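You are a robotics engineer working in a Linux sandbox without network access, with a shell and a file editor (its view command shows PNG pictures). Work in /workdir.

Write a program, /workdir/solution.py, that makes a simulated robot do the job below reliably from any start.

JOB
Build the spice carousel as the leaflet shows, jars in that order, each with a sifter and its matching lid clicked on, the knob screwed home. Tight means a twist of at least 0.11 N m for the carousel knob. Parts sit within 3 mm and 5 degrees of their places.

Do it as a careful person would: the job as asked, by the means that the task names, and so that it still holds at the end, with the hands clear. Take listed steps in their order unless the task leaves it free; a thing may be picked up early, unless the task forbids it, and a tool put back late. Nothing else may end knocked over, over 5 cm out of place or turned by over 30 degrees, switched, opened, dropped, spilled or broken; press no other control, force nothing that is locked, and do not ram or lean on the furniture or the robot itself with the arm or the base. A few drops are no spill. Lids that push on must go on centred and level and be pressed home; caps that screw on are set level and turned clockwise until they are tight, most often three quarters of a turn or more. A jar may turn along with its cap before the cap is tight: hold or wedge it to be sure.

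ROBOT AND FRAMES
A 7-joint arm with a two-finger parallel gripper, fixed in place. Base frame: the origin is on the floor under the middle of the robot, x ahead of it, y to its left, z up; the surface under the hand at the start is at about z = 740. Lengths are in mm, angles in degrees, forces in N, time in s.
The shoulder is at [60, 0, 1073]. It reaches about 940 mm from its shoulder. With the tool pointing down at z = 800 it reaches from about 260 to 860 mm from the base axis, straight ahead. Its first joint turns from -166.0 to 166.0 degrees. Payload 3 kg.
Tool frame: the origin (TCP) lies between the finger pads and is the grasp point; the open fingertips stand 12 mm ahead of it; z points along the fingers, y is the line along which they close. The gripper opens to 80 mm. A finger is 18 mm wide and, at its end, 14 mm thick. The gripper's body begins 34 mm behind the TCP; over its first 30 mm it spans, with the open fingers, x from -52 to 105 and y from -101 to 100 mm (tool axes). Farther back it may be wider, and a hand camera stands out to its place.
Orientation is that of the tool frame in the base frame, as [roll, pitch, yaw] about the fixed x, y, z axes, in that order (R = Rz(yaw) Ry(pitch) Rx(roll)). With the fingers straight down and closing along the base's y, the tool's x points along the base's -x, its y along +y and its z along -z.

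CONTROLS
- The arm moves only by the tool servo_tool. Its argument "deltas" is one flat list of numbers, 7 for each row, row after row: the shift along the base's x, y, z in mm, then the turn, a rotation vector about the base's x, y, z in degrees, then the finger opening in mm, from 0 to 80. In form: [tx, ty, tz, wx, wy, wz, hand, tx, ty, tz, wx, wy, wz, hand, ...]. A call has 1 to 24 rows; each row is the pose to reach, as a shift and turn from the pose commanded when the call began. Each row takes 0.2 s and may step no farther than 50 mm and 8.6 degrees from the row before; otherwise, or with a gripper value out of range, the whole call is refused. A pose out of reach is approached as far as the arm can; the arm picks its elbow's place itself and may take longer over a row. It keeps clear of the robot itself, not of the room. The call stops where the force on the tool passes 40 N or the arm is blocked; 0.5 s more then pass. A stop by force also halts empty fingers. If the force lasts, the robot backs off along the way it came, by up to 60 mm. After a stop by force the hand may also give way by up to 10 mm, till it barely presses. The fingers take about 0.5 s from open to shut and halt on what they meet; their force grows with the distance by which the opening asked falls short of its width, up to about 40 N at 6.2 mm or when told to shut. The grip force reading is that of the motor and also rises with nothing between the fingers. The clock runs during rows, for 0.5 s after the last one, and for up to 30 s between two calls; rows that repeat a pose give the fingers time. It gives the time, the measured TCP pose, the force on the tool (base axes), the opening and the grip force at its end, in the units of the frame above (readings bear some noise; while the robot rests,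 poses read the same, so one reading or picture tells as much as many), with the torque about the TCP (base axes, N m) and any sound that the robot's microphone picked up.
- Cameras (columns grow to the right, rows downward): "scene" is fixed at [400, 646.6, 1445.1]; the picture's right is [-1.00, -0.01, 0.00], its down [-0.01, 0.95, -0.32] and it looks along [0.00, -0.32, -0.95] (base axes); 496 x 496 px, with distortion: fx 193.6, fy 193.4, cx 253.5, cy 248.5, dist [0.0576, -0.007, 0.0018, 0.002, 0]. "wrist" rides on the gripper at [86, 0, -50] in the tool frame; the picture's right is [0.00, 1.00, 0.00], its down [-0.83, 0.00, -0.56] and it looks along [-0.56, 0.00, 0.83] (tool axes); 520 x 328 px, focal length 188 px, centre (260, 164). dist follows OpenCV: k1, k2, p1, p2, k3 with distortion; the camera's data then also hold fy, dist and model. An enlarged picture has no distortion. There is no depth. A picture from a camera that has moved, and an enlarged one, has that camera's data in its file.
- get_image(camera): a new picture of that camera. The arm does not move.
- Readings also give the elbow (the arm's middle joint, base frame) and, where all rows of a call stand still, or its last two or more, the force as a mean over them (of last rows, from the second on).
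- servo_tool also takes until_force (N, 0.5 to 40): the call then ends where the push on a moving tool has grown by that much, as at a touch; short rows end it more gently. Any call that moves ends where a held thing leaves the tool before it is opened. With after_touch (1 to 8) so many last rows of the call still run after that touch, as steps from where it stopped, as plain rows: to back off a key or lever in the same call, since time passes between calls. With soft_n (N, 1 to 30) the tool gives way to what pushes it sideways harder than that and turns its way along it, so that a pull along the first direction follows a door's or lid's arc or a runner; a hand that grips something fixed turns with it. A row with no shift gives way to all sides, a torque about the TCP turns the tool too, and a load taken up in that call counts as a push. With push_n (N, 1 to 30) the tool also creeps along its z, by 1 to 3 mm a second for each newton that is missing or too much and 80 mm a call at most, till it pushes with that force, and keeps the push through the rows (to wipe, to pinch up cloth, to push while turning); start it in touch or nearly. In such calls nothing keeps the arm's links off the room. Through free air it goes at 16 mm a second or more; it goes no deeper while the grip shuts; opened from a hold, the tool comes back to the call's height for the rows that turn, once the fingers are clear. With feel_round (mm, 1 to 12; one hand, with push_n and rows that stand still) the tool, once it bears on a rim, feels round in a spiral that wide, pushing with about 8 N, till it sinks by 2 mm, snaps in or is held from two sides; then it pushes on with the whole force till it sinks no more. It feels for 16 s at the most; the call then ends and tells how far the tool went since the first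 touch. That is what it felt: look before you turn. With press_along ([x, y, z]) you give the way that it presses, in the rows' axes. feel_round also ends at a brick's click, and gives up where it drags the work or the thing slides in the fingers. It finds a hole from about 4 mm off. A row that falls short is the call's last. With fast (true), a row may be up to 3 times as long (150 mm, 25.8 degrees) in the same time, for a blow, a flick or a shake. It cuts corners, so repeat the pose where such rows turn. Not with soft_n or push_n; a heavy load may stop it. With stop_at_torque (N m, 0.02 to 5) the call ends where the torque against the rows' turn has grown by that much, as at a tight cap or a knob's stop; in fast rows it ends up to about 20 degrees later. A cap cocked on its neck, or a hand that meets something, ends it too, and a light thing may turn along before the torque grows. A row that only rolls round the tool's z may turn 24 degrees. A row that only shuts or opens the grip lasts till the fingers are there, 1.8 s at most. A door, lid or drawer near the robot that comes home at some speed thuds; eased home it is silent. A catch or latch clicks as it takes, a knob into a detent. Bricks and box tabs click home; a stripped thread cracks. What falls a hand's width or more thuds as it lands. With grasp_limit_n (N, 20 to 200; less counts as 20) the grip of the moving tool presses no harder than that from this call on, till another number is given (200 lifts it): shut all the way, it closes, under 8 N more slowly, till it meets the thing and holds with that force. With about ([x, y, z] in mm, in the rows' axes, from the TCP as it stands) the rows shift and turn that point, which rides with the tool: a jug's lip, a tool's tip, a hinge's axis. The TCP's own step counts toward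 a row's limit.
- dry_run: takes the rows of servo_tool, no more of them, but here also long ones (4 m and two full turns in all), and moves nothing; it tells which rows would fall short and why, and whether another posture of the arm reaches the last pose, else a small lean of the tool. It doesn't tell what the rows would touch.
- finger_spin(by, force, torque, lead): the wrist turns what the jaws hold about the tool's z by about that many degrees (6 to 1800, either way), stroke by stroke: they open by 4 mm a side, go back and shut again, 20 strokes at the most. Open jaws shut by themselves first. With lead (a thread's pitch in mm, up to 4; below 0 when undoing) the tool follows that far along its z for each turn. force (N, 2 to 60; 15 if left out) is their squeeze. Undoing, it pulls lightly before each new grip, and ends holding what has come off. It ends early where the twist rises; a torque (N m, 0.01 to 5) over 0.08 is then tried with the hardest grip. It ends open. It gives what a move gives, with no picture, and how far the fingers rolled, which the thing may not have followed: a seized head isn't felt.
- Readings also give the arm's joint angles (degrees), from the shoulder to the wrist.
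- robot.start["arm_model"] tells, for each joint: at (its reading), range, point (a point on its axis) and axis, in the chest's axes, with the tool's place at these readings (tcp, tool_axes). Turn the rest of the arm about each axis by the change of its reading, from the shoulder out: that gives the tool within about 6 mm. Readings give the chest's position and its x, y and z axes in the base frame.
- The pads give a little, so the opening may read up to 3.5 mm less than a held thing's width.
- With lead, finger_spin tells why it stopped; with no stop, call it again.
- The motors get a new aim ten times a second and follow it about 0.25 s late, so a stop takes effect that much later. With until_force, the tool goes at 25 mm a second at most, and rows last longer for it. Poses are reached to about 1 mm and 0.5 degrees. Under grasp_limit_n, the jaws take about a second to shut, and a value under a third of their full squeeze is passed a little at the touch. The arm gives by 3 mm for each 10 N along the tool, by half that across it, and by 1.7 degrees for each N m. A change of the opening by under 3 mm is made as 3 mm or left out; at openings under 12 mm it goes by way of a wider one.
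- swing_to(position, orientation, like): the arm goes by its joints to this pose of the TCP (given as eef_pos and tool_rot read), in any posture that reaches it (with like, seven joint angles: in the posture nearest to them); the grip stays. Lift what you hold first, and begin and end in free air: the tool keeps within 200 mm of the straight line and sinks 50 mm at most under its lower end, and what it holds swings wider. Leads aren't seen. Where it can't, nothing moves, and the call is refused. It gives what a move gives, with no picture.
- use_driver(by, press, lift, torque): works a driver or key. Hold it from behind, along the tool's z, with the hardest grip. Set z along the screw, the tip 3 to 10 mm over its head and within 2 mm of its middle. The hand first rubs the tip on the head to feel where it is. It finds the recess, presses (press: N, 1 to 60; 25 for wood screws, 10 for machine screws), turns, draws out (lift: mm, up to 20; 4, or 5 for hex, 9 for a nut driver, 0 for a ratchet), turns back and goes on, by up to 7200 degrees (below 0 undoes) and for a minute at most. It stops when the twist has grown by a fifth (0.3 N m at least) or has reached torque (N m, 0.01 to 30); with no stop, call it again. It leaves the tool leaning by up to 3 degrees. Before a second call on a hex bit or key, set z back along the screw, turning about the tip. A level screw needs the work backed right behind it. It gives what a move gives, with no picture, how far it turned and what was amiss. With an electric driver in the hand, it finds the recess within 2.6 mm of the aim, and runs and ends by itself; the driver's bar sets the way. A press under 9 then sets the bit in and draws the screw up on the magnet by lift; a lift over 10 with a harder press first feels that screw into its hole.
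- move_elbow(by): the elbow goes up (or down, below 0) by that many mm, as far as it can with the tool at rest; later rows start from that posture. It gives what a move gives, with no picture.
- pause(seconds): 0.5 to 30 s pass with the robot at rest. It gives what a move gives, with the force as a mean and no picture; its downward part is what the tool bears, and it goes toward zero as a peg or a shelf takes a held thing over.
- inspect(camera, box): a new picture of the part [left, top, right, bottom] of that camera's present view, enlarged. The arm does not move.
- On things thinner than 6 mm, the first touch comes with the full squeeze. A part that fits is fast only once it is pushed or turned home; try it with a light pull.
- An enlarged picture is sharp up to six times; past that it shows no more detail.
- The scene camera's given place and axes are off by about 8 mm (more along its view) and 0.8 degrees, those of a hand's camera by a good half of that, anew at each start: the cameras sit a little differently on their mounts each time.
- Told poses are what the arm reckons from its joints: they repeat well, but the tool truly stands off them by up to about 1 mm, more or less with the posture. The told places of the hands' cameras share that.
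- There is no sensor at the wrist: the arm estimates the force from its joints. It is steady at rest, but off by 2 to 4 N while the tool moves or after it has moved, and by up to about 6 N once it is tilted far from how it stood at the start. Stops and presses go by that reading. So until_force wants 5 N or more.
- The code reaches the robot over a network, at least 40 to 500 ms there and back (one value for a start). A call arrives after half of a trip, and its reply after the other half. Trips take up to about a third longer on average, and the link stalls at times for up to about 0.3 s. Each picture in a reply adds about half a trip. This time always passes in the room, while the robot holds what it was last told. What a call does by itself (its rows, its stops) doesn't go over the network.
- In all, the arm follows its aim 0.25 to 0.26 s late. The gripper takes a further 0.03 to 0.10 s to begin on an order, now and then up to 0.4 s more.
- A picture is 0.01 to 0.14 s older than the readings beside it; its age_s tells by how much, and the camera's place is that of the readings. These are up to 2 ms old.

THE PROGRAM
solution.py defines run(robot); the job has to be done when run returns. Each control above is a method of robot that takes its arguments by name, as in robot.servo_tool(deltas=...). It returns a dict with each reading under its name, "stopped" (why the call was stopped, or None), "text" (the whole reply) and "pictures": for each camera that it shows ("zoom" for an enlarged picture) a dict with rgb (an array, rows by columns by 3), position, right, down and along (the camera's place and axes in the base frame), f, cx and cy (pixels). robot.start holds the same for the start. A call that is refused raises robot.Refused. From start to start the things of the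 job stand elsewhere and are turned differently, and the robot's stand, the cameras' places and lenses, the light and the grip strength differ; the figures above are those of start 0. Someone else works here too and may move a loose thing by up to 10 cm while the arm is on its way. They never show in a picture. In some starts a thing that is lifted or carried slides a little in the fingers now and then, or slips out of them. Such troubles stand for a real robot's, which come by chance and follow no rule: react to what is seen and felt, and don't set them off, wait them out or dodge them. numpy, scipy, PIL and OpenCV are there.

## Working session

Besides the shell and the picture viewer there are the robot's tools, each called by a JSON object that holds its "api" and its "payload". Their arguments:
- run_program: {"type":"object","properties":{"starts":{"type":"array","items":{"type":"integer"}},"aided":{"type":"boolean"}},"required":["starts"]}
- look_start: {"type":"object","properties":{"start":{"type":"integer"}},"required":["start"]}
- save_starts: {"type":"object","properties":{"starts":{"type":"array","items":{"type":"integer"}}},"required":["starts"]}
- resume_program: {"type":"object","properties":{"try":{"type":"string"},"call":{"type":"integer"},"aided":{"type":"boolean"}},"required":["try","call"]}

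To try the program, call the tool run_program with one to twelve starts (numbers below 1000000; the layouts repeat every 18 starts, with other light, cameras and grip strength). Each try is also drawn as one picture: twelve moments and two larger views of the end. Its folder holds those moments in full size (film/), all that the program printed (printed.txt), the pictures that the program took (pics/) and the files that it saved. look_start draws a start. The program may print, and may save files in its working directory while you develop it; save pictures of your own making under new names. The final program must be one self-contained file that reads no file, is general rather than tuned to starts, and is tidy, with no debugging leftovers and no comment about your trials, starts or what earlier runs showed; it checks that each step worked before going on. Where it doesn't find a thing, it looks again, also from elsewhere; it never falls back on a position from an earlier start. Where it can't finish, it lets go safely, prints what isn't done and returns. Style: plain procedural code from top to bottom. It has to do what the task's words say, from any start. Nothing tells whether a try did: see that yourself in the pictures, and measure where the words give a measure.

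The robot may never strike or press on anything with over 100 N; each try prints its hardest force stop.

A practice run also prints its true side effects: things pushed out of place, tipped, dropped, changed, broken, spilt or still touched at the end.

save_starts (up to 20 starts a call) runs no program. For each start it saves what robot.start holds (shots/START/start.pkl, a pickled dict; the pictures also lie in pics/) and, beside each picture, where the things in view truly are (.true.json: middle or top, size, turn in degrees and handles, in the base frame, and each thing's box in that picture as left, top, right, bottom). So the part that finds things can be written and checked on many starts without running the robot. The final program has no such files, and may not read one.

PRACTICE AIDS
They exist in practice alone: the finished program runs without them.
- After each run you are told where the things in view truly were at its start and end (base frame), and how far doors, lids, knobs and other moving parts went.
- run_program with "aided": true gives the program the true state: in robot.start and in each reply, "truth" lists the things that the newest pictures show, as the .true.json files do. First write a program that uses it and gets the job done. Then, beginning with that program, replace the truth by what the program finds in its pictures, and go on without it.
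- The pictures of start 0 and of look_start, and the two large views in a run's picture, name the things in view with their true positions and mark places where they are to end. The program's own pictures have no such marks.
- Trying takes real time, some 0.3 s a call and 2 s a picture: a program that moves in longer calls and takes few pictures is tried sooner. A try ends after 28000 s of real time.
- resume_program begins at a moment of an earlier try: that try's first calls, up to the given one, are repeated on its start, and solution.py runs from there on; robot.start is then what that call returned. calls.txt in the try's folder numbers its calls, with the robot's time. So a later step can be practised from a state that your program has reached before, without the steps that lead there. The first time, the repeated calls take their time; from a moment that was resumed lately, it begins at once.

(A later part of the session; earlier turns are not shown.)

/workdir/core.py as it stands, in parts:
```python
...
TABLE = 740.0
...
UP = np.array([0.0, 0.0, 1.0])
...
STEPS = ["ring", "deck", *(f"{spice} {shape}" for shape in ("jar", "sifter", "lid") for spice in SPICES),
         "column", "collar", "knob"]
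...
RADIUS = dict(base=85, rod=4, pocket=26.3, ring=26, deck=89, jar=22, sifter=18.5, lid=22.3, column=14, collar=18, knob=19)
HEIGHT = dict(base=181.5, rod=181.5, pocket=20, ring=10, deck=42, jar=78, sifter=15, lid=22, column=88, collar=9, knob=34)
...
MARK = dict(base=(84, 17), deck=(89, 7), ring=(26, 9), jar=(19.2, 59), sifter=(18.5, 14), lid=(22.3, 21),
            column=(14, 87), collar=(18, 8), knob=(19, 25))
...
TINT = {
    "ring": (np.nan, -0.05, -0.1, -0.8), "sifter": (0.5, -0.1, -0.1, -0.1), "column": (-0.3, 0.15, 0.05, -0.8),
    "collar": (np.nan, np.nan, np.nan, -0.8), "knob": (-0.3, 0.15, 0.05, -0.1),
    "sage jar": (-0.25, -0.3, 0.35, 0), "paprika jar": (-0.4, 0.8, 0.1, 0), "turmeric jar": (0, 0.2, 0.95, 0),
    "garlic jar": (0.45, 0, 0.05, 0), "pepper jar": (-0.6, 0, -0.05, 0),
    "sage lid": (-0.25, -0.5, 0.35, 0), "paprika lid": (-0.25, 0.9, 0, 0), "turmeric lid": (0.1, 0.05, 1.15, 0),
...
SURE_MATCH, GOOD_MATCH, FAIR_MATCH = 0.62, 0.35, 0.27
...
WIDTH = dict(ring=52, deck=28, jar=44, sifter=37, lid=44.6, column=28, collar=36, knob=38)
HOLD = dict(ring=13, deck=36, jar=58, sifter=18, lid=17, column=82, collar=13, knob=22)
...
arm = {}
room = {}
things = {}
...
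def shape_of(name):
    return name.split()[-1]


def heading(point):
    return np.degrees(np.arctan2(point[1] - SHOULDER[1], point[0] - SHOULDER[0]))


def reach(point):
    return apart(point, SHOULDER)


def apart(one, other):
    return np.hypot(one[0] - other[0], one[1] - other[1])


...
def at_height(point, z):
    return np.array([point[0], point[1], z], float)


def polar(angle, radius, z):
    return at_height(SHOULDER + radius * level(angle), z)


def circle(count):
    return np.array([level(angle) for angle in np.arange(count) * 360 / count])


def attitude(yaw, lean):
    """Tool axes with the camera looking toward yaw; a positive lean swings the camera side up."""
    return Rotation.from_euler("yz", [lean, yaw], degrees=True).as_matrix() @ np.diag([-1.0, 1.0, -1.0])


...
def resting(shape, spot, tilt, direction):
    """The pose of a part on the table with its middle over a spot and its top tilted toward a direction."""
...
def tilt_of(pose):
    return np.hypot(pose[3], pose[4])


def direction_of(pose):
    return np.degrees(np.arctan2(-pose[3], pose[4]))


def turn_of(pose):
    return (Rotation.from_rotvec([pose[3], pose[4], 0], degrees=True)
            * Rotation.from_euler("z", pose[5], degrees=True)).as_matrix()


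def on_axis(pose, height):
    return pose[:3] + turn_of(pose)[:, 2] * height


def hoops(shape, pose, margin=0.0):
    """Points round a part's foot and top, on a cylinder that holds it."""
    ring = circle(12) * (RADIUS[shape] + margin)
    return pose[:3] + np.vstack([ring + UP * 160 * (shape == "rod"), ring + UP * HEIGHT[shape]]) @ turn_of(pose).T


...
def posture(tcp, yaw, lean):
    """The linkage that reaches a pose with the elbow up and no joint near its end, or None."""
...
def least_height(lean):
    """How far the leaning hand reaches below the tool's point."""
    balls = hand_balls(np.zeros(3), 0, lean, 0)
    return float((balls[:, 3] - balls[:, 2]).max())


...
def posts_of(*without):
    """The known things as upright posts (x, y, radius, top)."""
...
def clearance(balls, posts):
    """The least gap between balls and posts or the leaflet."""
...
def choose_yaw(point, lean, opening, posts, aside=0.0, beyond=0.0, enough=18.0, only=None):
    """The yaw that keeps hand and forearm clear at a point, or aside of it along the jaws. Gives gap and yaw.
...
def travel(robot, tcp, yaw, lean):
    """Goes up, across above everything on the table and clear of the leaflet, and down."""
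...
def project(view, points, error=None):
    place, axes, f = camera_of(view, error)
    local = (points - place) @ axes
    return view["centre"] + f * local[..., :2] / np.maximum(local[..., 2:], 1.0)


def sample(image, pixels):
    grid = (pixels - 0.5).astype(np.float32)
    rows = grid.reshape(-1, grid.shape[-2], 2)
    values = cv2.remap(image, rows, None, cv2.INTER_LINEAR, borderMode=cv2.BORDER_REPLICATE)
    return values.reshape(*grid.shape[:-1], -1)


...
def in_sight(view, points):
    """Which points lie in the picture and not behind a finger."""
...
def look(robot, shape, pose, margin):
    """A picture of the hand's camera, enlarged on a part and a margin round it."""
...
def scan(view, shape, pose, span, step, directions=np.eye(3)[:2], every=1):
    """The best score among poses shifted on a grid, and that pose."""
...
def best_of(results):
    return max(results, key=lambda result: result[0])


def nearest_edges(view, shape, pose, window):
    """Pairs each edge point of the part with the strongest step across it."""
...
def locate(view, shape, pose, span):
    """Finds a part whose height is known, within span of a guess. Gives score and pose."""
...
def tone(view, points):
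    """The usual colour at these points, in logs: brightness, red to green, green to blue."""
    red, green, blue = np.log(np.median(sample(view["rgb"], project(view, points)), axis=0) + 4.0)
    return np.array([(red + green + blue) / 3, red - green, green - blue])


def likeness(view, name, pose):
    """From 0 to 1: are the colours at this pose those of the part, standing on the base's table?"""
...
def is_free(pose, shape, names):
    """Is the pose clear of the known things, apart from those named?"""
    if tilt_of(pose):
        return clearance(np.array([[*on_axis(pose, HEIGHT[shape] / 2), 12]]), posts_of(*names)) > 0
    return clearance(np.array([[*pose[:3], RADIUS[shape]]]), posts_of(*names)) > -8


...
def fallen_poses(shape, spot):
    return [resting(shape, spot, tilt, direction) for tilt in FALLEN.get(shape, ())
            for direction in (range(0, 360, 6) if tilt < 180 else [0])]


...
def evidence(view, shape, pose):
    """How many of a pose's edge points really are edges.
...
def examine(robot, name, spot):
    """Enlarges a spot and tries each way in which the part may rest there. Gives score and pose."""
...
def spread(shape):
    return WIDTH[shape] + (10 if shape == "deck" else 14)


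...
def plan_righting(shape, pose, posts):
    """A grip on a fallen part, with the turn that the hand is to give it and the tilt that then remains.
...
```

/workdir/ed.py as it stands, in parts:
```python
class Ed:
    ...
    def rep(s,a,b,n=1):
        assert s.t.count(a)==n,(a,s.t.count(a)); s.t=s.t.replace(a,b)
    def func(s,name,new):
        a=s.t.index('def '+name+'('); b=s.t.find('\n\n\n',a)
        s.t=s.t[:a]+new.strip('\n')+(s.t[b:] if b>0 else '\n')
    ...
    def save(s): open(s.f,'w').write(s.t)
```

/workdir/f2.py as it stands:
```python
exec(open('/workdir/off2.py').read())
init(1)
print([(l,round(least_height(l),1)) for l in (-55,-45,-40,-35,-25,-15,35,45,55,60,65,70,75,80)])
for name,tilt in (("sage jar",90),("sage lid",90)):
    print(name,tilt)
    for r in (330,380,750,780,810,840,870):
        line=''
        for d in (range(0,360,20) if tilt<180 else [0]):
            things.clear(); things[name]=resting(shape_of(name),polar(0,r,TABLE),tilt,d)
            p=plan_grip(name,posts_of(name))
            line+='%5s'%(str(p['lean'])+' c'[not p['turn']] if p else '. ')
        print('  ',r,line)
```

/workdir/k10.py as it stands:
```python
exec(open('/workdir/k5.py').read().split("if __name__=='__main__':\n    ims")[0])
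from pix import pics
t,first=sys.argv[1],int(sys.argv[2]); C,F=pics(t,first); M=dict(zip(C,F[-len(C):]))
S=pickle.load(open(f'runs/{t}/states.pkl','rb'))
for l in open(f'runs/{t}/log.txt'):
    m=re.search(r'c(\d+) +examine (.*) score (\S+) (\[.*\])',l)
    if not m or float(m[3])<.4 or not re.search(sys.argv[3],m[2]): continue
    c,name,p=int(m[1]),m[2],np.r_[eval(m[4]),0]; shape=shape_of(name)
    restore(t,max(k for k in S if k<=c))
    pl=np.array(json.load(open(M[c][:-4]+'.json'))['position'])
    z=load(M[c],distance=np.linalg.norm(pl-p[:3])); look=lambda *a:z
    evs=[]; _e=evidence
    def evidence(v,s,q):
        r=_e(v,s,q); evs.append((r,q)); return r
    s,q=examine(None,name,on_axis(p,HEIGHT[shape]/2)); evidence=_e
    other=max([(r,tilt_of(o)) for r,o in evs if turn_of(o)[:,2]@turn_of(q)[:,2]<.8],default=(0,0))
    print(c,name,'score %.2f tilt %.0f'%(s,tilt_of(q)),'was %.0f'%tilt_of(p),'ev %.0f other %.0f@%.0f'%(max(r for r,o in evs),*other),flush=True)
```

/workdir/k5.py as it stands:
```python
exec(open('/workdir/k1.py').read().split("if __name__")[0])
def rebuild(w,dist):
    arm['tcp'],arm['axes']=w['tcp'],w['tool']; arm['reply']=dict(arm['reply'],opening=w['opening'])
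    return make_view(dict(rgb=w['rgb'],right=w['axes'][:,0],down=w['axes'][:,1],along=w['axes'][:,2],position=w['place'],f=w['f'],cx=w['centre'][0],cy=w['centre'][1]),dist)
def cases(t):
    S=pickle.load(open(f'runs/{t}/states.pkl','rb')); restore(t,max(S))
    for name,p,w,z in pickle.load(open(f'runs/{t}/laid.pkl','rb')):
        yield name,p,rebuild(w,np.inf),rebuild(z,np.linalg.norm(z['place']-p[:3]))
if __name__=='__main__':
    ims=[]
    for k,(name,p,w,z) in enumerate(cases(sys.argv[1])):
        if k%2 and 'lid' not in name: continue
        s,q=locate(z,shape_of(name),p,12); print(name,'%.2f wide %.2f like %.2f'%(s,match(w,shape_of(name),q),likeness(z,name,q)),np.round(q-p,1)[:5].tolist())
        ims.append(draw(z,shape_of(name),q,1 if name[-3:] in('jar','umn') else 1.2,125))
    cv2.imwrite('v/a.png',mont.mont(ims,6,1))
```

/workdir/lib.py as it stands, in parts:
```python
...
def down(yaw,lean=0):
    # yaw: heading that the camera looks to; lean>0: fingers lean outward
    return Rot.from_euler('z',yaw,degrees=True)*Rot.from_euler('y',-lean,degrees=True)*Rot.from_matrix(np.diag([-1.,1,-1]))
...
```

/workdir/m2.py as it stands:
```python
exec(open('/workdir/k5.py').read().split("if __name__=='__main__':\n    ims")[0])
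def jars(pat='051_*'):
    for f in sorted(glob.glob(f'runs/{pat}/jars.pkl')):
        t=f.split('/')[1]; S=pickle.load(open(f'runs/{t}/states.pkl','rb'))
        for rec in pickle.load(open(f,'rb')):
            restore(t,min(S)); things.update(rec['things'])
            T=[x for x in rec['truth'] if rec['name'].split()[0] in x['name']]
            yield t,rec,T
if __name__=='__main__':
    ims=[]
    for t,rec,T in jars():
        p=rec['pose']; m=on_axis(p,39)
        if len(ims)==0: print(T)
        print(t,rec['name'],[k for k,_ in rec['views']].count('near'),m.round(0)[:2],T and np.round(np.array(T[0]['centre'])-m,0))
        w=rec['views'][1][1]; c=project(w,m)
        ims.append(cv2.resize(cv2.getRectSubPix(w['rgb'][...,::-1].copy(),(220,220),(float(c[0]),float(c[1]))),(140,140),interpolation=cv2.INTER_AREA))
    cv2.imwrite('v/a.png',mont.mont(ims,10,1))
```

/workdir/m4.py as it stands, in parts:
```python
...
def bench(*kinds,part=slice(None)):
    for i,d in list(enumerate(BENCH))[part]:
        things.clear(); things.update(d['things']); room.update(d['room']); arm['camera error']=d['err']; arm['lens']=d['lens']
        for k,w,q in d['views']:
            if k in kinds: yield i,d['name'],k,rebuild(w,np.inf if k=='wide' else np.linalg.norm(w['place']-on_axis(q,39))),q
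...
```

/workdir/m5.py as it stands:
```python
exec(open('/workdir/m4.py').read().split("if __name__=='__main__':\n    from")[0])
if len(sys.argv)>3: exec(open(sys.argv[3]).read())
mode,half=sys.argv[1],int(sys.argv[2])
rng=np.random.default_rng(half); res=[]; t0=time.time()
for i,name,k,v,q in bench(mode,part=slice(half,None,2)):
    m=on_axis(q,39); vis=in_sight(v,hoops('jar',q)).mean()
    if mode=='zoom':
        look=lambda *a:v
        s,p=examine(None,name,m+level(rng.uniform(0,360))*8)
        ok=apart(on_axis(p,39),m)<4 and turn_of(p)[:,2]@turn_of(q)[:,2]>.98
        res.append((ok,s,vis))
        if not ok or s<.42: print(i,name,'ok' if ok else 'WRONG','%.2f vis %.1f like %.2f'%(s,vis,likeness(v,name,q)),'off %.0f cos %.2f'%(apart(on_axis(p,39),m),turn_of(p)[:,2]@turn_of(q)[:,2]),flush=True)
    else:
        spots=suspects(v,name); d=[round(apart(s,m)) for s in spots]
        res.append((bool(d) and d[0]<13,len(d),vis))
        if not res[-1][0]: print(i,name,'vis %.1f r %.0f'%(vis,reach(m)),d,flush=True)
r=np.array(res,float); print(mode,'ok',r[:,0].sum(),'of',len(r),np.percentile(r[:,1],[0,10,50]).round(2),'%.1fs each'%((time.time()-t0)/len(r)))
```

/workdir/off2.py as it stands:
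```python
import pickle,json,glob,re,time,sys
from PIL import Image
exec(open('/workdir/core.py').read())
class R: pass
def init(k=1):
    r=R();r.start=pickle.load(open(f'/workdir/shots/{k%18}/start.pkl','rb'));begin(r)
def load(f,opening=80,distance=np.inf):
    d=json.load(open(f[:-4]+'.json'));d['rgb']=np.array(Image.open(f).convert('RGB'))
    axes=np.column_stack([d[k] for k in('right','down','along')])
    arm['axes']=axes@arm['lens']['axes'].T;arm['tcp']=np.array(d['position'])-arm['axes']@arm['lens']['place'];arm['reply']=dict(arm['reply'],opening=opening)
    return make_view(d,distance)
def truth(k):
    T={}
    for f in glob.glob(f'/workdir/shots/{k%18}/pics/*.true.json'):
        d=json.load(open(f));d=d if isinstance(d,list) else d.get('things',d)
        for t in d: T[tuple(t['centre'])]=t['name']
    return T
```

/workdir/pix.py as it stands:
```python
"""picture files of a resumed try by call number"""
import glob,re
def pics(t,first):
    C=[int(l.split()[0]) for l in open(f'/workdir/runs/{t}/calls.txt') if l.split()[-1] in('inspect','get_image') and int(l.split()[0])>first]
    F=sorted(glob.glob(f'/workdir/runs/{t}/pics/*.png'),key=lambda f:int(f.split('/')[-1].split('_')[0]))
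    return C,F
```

```bash
cd /workdir && cat ed.py && python - <<'E'
from ed import Ed
e=Ed()
e.rep('''def overlook(robot, angle):
    """A view straight down on the table in this direction, with the fingers out of the picture."""
    arm["grip"] = 80.0
    travel(robot, polar(angle, 630, TABLE + 400) - attitude(angle + 90, 34) @ arm["lens"]["place"], angle + 90, 34)
''','''def hover(robot, spot, yaw):
    """Holds the camera over a spot, or as near it as the arm gets, looking straight down."""
    arm["grip"] = 80.0
    eye = polar(heading(spot), np.clip(reach(spot), 480, 740), TABLE + 400)
    travel(robot, eye - attitude(yaw, 34) @ arm["lens"]["place"], yaw, 34)


def overlook(robot, angle):
    """A view of the table in this direction, with the fingers out of the picture."""
    hover(robot, polar(angle, 630, TABLE), angle + 90)
''')
e.rep('''def suspects(view, name):
''','''def astray(view, name):
    """This part, and the loose ones that a view doesn't show where they were."""
    loose = [other for other in STEPS if other in things and other not in room["mounted"]]
    return [name] + [other for other in loose if scan(view, shape_of(other), things[other], 3, 0.75)[0] < 0.2]


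def suspects(view, name):
''')
e.rep('''    shape, angle = shape_of(name), heading(view["place"])
''','''    shape, angle, gone = shape_of(name), heading(view["place"]), astray(view, name)
''')
e.rep('''if is_free(pose, shape, [name])]
    fits +=''','''if is_free(pose, shape, gone)]
    fits +=''')
e.rep('''    A knob's outline is nearly that of a ball: in doubt it stands upright, and upside down it shows its dark bore.
    """
    edges = (nearest_edges(view, shape, pose, 3)[3] - 0.15).sum()
''','''    A lying jar's ends differ by the glints on its neck. A knob's outline is nearly that of a ball: in
    doubt it stands upright, and upside down it shows its dark bore.
    """
    edges = (nearest_edges(view, shape, pose, 3)[3] - 0.15).sum()
    if shape == "jar" and 0 < tilt_of(pose) < 150:
        neck = pose[:3] + np.vstack([17 * circle(24) + UP * z for z in (72, 75, 78)]) @ turn_of(pose).T
        return edges + 80 * (np.linalg.norm(sample(view["field"], project(view, neck)), axis=1).mean() - 0.5)
''')
e.rep('''    fits = [locate(view, shape, pose, 14)] + [locate(view, shape, guess, 3) for _, guess in rough]
    score, pose = max(fits, key=lambda fit: evidence(view, shape, fit[1]))
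    sight = np.linspace(on_axis(pose, HEIGHT[shape] / 2), view["place"], 50)
    unhidden = clearance(np.column_stack([sight, np.zeros(50)]), posts_of(name)) > 0
    return score * likeness(view, name, pose) * (unhidden and is_free(pose, shape, [name])), pose
''','''    fits = [locate(view, shape, pose, 14)] + [locate(view, shape, guess, 3) for _, guess in rough]
    pose = best_of(fits)[1]
    if 0 < tilt_of(pose) < 150:
        fits.append(locate(view, shape, resting(shape, on_axis(pose, HEIGHT[shape] / 2), 90, direction_of(pose) + 180), 16))
    score, pose = max(fits, key=lambda fit: evidence(view, shape, fit[1]))
    sight, gone = np.linspace(on_axis(pose, HEIGHT[shape] / 2), view["place"], 50), astray(view, name)
    unhidden = clearance(np.column_stack([sight, np.zeros(50)]), posts_of(*gone)) > 0
    return score * likeness(view, name, pose) * (unhidden and is_free(pose, shape, gone)), pose
''')
e.rep('''        spots = suspects(overlook(robot, angle), name)
        best = best_of([best] + [examine(robot, name, spot) for spot in spots])
        if best[0] > SURE_MATCH - 0.2 * (shape_of(name) == "jar"):
            break
    if best[0] < GOOD_MATCH:
''','''        if best[0] > SURE_MATCH - 0.2 * (shape_of(name) == "jar") or arm["reply"]["time"] > PATIENCE:
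            break
        for spot in suspects(overlook(robot, angle), name):
            hover(robot, spot, angle + 90)
            best = best_of([best, examine(robot, name, spot)])
    if best[0] < FAIR_MATCH:
''')
e.rep('''SURE_MATCH, GOOD_MATCH, FAIR_MATCH = 0.62, 0.35, 0.27
''','''SURE_MATCH, GOOD_MATCH, FAIR_MATCH = 0.62, 0.35, 0.27
# The time in seconds after which nothing is searched for any more.
PATIENCE = 6000
''')
e.rep('''        tint *= (np.nan, 1, 1, np.nan) if shape != "jar" else (0.62, 0.62, 0.62, np.nan)
''','''        tint *= (*[THROUGH_GLASS] * 3, np.nan) if shape == "jar" else (np.nan, 1, 1, np.nan)
''')
e.rep('''# The share of a part's edges that must show''','''# The share of a spice's tint that is left when it is seen through its jar.
THROUGH_GLASS = 0.62
# The share of a part's edges that must show''')
e.func('plan_righting','''def plan_righting(shape, pose, posts):
    """A grip on a fallen part, with the turn that the hand is to give it and the tilt that then remains.

    A part on its side is turned upright, and one that is upside down onto its side. If the arm
    can't do that from where the part lies, it only takes it elsewhere, if need be from askew: the
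    closing jaws then turn it into line.
    """
    tilt, direction, options = tilt_of(pose), direction_of(pose), []
    inverted, most = tilt > 150, min(35, 0.75 * np.degrees(np.arctan2(HEIGHT[shape], WIDTH[shape])))
    grips = [(lean, np.sign(lean), 90 if inverted else tilt, 0) for lean in (55, -35, 45, -25, 35, -15)]
    grips += [(lean, sign, 0, askew) for askew in (0, most, -most) for lean in (25, -25, 45, 10, 55) for sign in (1, -1)]
    for lean, sign, turn, askew in grips:
        needed, opening = least_height(lean - sign * turn) + 1, 80.0 if askew else spread(shape)
        if turn and needed > (RADIUS[shape] if inverted else HEIGHT[shape] + 2):
            continue
        tcp = on_axis(pose, max(HOLD[shape], needed) if turn and not inverted else HEIGHT[shape] / 2)
        tcp[2] = max(tcp[2], TABLE + least_height(lean) + 3)
        gap, yaw = choose_yaw(tcp, lean, opening, posts, only=None if inverted else direction + 90 - 90 * sign + askew)
        if gap > 0:
            plan = dict(yaw=yaw, lean=lean, opening=opening, offset=tcp - pose[:3], turn=sign * turn, tilt=sign * (tilt - turn))
            options.append((min(gap, 8) + 5 * (turn > 0) - 3 * bool(askew), plan))
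        if gap > 8:
            break
    return best_of(options)[1] if options else None
''')
e.save()
E
export OMP_NUM_THREADS=1; python f2.py | tail -16; sed -i 's/slice(half,None,2)/slice(half,40,2)/; s/m)<4 and/m)<6.5 and/' m5.py; (python m5.py zoom 0 > o1.txt & python m5.py zoom 1 > o2.txt; wait); cat o1.txt o2.txt
python - <<'E'
exec(open('/workdir/off2.py').read())
init(1)
for r in (480,600,700,740,760,780):
    print(r,[bool(posture(polar(0,r,TABLE+400)-attitude(90+d,34)@arm['lens']['place'],90+d,34)) for d in(-25,-12,0,12,25)])
E
```

```text
class Ed:
    def __init__(s,f='core.py'): s.f=f; s.t=open(f).read()
    def rep(s,a,b,n=1):
        assert s.t.count(a)==n,(a,s.t.count(a)); s.t=s.t.replace(a,b)
    def func(s,name,new):
        a=s.t.index('def '+name+'('); b=s.t.find('\n\n\n',a)
        s.t=s.t[:a]+new.strip('\n')+(s.t[b:] if b>0 else '\n')
    def before(s,name,new):
        a=s.t.index('def '+name+'('); s.t=s.t[:a]+new.strip('\n')+'\n\n\n'+s.t[a:]
    def drop(s,name):
        a=s.t.index('def '+name+'('); b=s.t.find('\n\n\n',a); s.t=s.t[:a]+s.t[b+3:]
    def save(s): open(s.f,'w').write(s.t)
sage jar 90
   330   55   55   55   55   55   55   25c  25c  25c  25c  25c  25c -25   55   55   55   55   55 
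   380   55   55   55   55   55   55   55  -15  -15  -15  -15  -15   55   55   55   55   55   55 
   750   25c -25c -25c  25c  35   55   55   55   55  -35  -35  -35   55   55  -35  -15   25c  25c
   780   25c -25c -25c  25c  25c  55   55   55   55  -35  -35  -35   55   55   25c  25c  25c  25c
   810   25c -25c -25c  25c  25c  25c  55   55   55  -35  -35  -35   55   25c  25c  25c  25c  25c
   840   25c -25c -25c  45c -25c  25c  55   55   55   55  -35  -35   55  -25c  25c  45c  25c  25c
   870   45c  45c  45c   .    .   55c  45c  55   55   55  -35  -35    .    .   55c  45c  45c  45c
sage lid 90
   330   55   55   55   55   55   55   25c  25c  25c  25c  25c  25c  25c  55   55   55   55   55 
   380   55   55   55   55   55   55   55   25c  25c  25c  25c  25c  55   55   55   55   55   55 
   750   25c -25c -25c  25c  25c  55   55   55   55  -35  -35  -35   55   55  -35   25c  25c  25c
   780   25c -25c -25c  25c  25c  55   55   55   55  -35  -35  -35   55   55   25c  25c  25c  25c
   810   25c -25c -25c  25c  25c  25c  55   55   55   55  -35  -35   55   25c  25c  25c  25c  25c
   840   25c -25c -25c  45c  45c  45c  55   55   55   55  -35  -35   55   45c  45c  45c  25c  25c
   870   45c  45c   .    .    .    .   45c  55   55   55  -35    .    .    .    .   45c  45c  45c
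4 pepper jar ok 0.34 vis 1.0 like 0.90 off 3 cos 1.00
4 pepper jar ok 0.38 vis 1.0 like 0.94 off 5 cos 1.00
6 paprika jar ok 0.34 vis 1.0 like 0.86 off 0 cos 1.00
14 pepper jar WRONG 0.16 vis 0.3 like 0.92 off 12 cos 0.07
14 pepper jar ok 0.27 vis 1.0 like 0.91 off 5 cos 1.00
36 turmeric jar ok 0.19 vis 1.0 like 0.32 off 0 cos 1.00
38 pepper jar ok 0.41 vis 0.9 like 0.88 off 1 cos 1.00
zoom ok 39.0 of 40 [0.16 0.34 0.57] 1.6s each
5 sage jar ok 0.27 vis 0.4 like 0.47 off 1 cos 1.00
9 pepper jar ok 0.37 vis 1.0 like 0.98 off 1 cos 1.00
25 sage jar ok 0.33 vis 1.0 like 0.99 off 0 cos 1.00
25 sage jar ok 0.39 vis 1.0 like 1.00 off 0 cos 1.00
35 paprika jar ok 0.39 vis 1.0 like 0.79 off 0 cos 1.00
39 sage jar ok 0.35 vis 1.0 like 1.00 off 0 cos 1.00
zoom ok 39.0 of 39 [0.27 0.38 0.58] 1.6s each
480 [True, True, True, True, True]
600 [True, True, True, True, True]
700 [False, True, True, True, True]
740 [False, False, True, True, True]
760 [False, False, True, True, True]
780 [False, False, False, True, True]
```

```bash
cd /workdir && python - <<'E'
from ed import Ed
e=Ed()
e.func('hover','''def hover(robot, angle, radius):
    """Holds the camera over a place, or as near it as the arm gets, looking straight down."""
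    arm["grip"] = 80.0
    eye = polar(angle, np.clip(radius, 480, 740), TABLE + 400)
    travel(robot, eye - attitude(angle + 90, 34) @ arm["lens"]["place"], angle + 90, 34)
''')
e.rep('hover(robot, polar(angle, 630, TABLE), angle + 90)','hover(robot, angle, 630)')
e.rep('hover(robot, spot, angle + 90)','hover(robot, (2 * heading(spot) + angle) / 3, reach(spot))')
e.rep('''        top = tone(view, np.linspace(on_axis(pose, 6), on_axis(pose, MARK[shape][1] - 3), 12).repeat(2, 0) + 5 * circle(24))
''','''        axis = np.linspace(on_axis(pose, 6), on_axis(pose, MARK[shape][1] - 3), 24)
        top = tone(view, np.vstack([axis + offset for offset in (12 if shape == "jar" else 5) * circle(8)]))
''')
e.save()
E
export OMP_NUM_THREADS=1; (python m5.py zoom 0 > o1.txt & python m5.py zoom 1 > o2.txt; wait); cat o1.txt o2.txt; (python m5.py wide 0 > o1.txt & python m5.py wide 1 > o2.txt; wait); cat o1.txt o2.txt
```

```text
4 pepper jar ok 0.34 vis 1.0 like 0.76 off 3 cos 1.00
4 pepper jar ok 0.38 vis 1.0 like 0.61 off 5 cos 1.00
6 paprika jar ok 0.10 vis 1.0 like 0.26 off 0 cos 1.00
6 paprika jar ok 0.42 vis 1.0 like 0.78 off 0 cos 1.00
14 pepper jar WRONG 0.01 vis 0.3 like 0.09 off 12 cos 0.07
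14 pepper jar ok 0.27 vis 1.0 like 0.91 off 5 cos 1.00
36 turmeric jar ok 0.10 vis 1.0 like 0.15 off 0 cos 1.00
36 turmeric jar ok 0.36 vis 1.0 like 0.60 off 0 cos 1.00
38 pepper jar ok 0.41 vis 0.9 like 0.89 off 1 cos 1.00
zoom ok 39.0 of 40 [0.01 0.34 0.54] 1.6s each
5 sage jar ok 0.32 vis 0.4 like 0.54 off 1 cos 1.00
9 pepper jar ok 0.36 vis 1.0 like 0.85 off 1 cos 1.00
25 sage jar ok 0.33 vis 1.0 like 0.98 off 0 cos 1.00
25 sage jar ok 0.13 vis 1.0 like 0.28 off 0 cos 1.00
29 paprika jar ok 0.40 vis 1.0 like 0.62 off 0 cos 1.00
35 paprika jar ok 0.39 vis 1.0 like 0.78 off 0 cos 1.00
39 sage jar ok 0.35 vis 1.0 like 1.00 off 0 cos 1.00
zoom ok 39.0 of 39 [0.13 0.36 0.58] 1.6s each
Still running in the background as job /tmp/bash_jobs.1000/48403c05a8ec (pid 9080).
```

```bash
cd /workdir && cat o1.txt o2.txt; cat > m11.py <<'E'
exec(open('/workdir/m4.py').read().split("if __name__=='__main__':\n    from")[0])
from collections import defaultdict
A=defaultdict(list)
def tone2(view,points,share):
    c=sample(view['rgb'],project(view,points)).astype(float); c=c[np.argsort(c.sum(1))[:int(share*len(c))]]
    r,g,b=np.log(np.median(c,0)+4); return np.array([(r+g+b)/3,r-g,g-b])
for i,name,k,v,q in bench('zoom','wide',part=slice(0,40)):
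    if in_sight(v,hoops('jar',q)).mean()<.9: continue
    table=tone(v,at_height(q,TABLE)+44*circle(24))
    axis=np.linspace(on_axis(q,6),on_axis(q,56),24)
    A[name].append([tone2(v,np.vstack([axis+o for o in r*circle(8)]),sh)-table for r,sh in((5,1),(9,.5),(9,.7))])
for n,a in A.items():
    a=np.array(a); print(n,(.62*np.array(TINT[n][:3])).round(2))
    for j in range(3): print('   med',np.median(a[:,j],0).round(2),'min',a[:,j].min(0).round(2),'max',a[:,j].max(0).round(2))
E
OMP_NUM_THREADS=1 python m11.py
```

```text
0 sage jar vis 1.0 r 524 [18, 5, 33]
2 turmeric jar vis 0.8 r 484 [13, 23, 37]
2 turmeric jar vis 1.0 r 484 [15, 1, 36]
4 pepper jar vis 1.0 r 648 [15, 2, 15]
4 pepper jar vis 1.0 r 649 [171, 17]
6 paprika jar vis 1.0 r 770 [24, 1, 27]
6 paprika jar vis 1.0 r 770 [16, 0, 32]
8 garlic jar vis 1.0 r 698 [14, 118, 443]
10 sage jar vis 1.0 r 523 [13, 21, 12]
10 sage jar vis 1.0 r 523 [14, 29, 9]
12 turmeric jar vis 0.5 r 701 [30]
14 pepper jar vis 0.3 r 850 [414]
14 pepper jar vis 1.0 r 850 [15, 25, 4]
16 paprika jar vis 1.0 r 724 [13]
18 garlic jar vis 1.0 r 848 [15, 3, 115]
20 sage jar vis 1.0 r 638 [15, 27, 255]
24 pepper jar vis 1.0 r 564 [24, 4, 22]
26 paprika jar vis 0.5 r 643 [18, 16, 158]
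26 paprika jar vis 1.0 r 643 [13, 16, 173]
30 garlic jar vis 1.0 r 643 [15, 3, 99]
32 sage jar vis 1.0 r 485 [33, 13, 86]
34 garlic jar vis 1.0 r 625 [14, 2, 131]
36 turmeric jar vis 1.0 r 540 [26, 36, 14]
38 pepper jar vis 0.4 r 744 [87]
38 pepper jar vis 1.0 r 745 [83, 0, 19]
wide ok 15.0 of 40 [1.  1.9 3. ] 17.9s each
1 paprika jar vis 1.0 r 604 [16, 0, 20]
3 garlic jar vis 1.0 r 483 [14, 3, 26]
5 sage jar vis 0.2 r 848 [369]
7 turmeric jar vis 0.5 r 743 [18]
11 paprika jar vis 0.5 r 705 [22, 155]
13 garlic jar vis 1.0 r 720 [13, 198, 3]
13 garlic jar vis 1.0 r 721 [14, 133, 2]
19 pepper jar vis 1.0 r 740 [199, 2, 15]
23 garlic jar vis 0.4 r 790 [136, 189, 142]
23 garlic jar vis 1.0 r 793 [17, 1, 19]
25 sage jar vis 1.0 r 467 [29, 329, 2]
25 sage jar vis 1.0 r 468 [19, 29]
27 turmeric jar vis 0.5 r 745 [23, 158]
29 paprika jar vis 1.0 r 564 [21, 27, 10]
29 paprika jar vis 1.0 r 564 [17, 2]
35 paprika jar vis 1.0 r 525 [14, 2, 28]
35 paprika jar vis 1.0 r 525 [15, 1, 30]
37 garlic jar vis 0.6 r 878 [213, 2, 191]
37 garlic jar vis 1.0 r 877 [214, 1, 36]
39 sage jar vis 1.0 r 621 [22, 30, 4]
wide ok 19.0 of 39 [1. 2. 3.] 17.9s each
sage jar [-0.16 -0.19  0.22]
   med [-0.12 -0.21  0.2 ] min [-0.2  -0.25  0.07] max [-0.   -0.13  0.23]
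   med [-0.14 -0.2   0.18] min [-0.22 -0.24  0.12] max [-0.05 -0.15  0.23]
   med [-0.12 -0.2   0.18] min [-0.19 -0.25  0.05] max [ 0.15 -0.1   0.21]
paprika jar [-0.25  0.5   0.06]
   med [-0.11  0.48 -0.01] min [-0.3   0.39 -0.08] max [0.06 0.58 0.01]
   med [-0.14  0.46 -0.02] min [-0.43  0.37 -0.08] max [0.06 0.56 0.02]
   med [-0.13  0.46 -0.02] min [-0.38  0.39 -0.06] max [0.08 0.57 0.03]
turmeric jar [0.   0.12 0.59]
   med [0.17 0.15 0.55] min [0.03 0.12 0.41] max [0.3  0.18 0.59]
   med [0.1  0.16 0.51] min [-0.05  0.13  0.41] max [0.22 0.18 0.56]
   med [0.14 0.15 0.51] min [-0.04  0.13  0.44] max [0.24 0.18 0.56]
garlic jar [0.28 0.   0.03]
   med [ 0.45 -0.03  0.06] min [ 0.35 -0.06  0.03] max [ 0.53 -0.01  0.07]
   med [ 0.37 -0.03  0.06] min [ 0.29 -0.06  0.03] max [ 0.5  -0.01  0.07]
   med [ 0.41 -0.04  0.06] min [ 0.34 -0.06  0.03] max [ 0.51 -0.02  0.08]
pepper jar [-0.37  0.   -0.03]
   med [-0.21 -0.05 -0.07] min [-0.4  -0.08 -0.1 ] max [-0.08 -0.03 -0.04]
   med [-0.22 -0.05 -0.07] min [-0.42 -0.09 -0.1 ] max [-0.1  -0.02 -0.05]
   med [-0.21 -0.05 -0.07] min [-0.41 -0.08 -0.1 ] max [-0.09 -0.02 -0.05]
```

```bash
cd /workdir && python - <<'E'
from ed import Ed
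e=Ed()
e.func('tone','''def tone(view, points, share=1.0):
    """The usual colour of the darker share of these points, in logs: brightness, red to green, green to blue."""
    colours = sample(view["rgb"], project(view, points))
    darker = colours[np.argsort(colours.sum(1))[:int(share * len(colours))]]
    red, green, blue = np.log(np.median(darker, axis=0) + 4.0)
    return np.array([(red + green + blue) / 3, red - green, green - blue])
''')
e.rep('''        top = tone(view, np.vstack([axis + offset for offset in (12 if shape == "jar" else 5) * circle(8)]))
        tint *= (*[THROUGH_GLASS] * 3, np.nan) if shape == "jar" else (np.nan, 1, 1, np.nan)
''','''        width, share, left = (9, 0.5, [THROUGH_GLASS] * 3) if shape == "jar" else (5, 1.0, [np.nan, 1, 1])
        top = tone(view, np.vstack([axis + offset for offset in width * circle(8)]), share)
        tint *= (*left, np.nan)
''')
e.rep('''    view = look(robot, shape, pose, 45 if shape in ("jar", "column") else 25)
    rough = [scan(view, shape, guess, 14, 0.7, every=2) for guess in fallen_poses(shape, spot)]
''','''    span = 32 if HEIGHT[shape] > 50 else 14
    view = look(robot, shape, pose, span + 12)
    rough = [scan(view, shape, guess, span, max(0.7, span / 32), every=2) for guess in fallen_poses(shape, spot)]
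''')
e.rep('fits = [locate(view, shape, pose, 14)] +','fits = [locate(view, shape, pose, span)] +')
e.rep('all(apart(middle, spot) > 15 for spot in spots)','all(apart(middle, spot) > max(15, HEIGHT[shape] / 3) for spot in spots)')
e.save()
E
sed -i 's/360))\*8)/360))*rng.uniform(10,30))/' m5.py; export OMP_NUM_THREADS=1; (python m5.py zoom 0 > o1.txt & python m5.py zoom 1 > o2.txt; wait); cat o1.txt o2.txt; python k10.py 049_start55 314 . 2>&1 | tail -25
```

```text
2 turmeric jar WRONG 0.25 vis 1.0 like 0.99 off 15 cos 0.01
4 pepper jar ok 0.34 vis 1.0 like 0.95 off 3 cos 1.00
4 pepper jar ok 0.39 vis 1.0 like 0.94 off 5 cos 1.00
6 paprika jar ok 0.32 vis 1.0 like 0.86 off 1 cos 1.00
14 pepper jar WRONG 0.10 vis 0.3 like 0.94 off 45 cos 0.79
14 pepper jar ok 0.27 vis 1.0 like 0.88 off 6 cos 1.00
zoom ok 38.0 of 40 [0.1  0.34 0.58] 3.4s each
5 sage jar WRONG 0.10 vis 0.4 like 0.34 off 23 cos -0.01
9 pepper jar ok 0.36 vis 1.0 like 0.99 off 1 cos 1.00
25 sage jar ok 0.33 vis 1.0 like 0.99 off 0 cos 1.00
25 sage jar ok 0.39 vis 1.0 like 1.00 off 0 cos 1.00
35 paprika jar ok 0.39 vis 1.0 like 0.78 off 0 cos 1.00
39 sage jar ok 0.36 vis 1.0 like 1.00 off 0 cos 1.00
zoom ok 38.0 of 39 [0.1  0.38 0.59] 3.4s each
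582 garlic lid score 0.97 tilt 0 was 0 ev 83 other 48@180
600 pepper lid score 0.66 tilt 93 was 88 ev 52 other 35@89
605 pepper lid score 0.71 tilt 95 was 89 ev 56 other 54@89
623 pepper lid score 0.76 tilt 0 was 0 ev 56 other 18@180
641 sage lid score 0.84 tilt 90 was 90 ev 67 other 45@90
645 sage lid score 0.92 tilt 91 was 91 ev 80 other 58@92
663 sage lid score 0.84 tilt 0 was 0 ev 64 other 35@180
679 sage sifter score 0.65 tilt 89 was 85 ev 35 other 33@91
683 sage sifter score 0.52 tilt 59 was 59 ev 32 other 5@92
684 sage sifter score 0.45 tilt 60 was 62 ev 22 other 5@94
685 sage sifter score 0.45 tilt 60 was 63 ev 23 other 1@92
689 sage sifter score 0.71 tilt 89 was 83 ev 51 other 34@88
690 sage sifter score 0.90 tilt 0 was 91 ev 58 other 29@68
706 sage sifter score 0.93 tilt 0 was 0 ev 68 other 20@92
708 sage sifter score 0.00 tilt 66 was 0 ev 36 other 34@0
724 garlic sifter score 0.91 tilt 0 was 0 ev 78 other 72@70
725 garlic sifter score 0.48 tilt 64 was 64 ev 30 other 15@92
726 garlic sifter score 0.63 tilt 61 was 62 ev 41 other 17@90
729 paprika jar score 0.53 tilt 0 was 0 ev 131 other 65@91
730 paprika jar score 0.57 tilt 0 was 0 ev 135 other 61@92
735 collar score 0.87 tilt 0 was 0 ev 85 other 17@91
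736 collar score 0.00 tilt 0 was 0 ev 59 other 36@90
740 ring score 0.84 tilt 0 was 0 ev 87 other 8@90
741 ring score 0.56 tilt 89 was 89 ev 25 other 20@92
745 deck score 0.87 tilt 0 was 0 ev 302 other 0@0
```

```bash
cd /workdir && cat core.py devlog.py > solution.py && python -c "import ast;ast.parse(open('solution.py').read());print('ok')"
```

```text
ok
```

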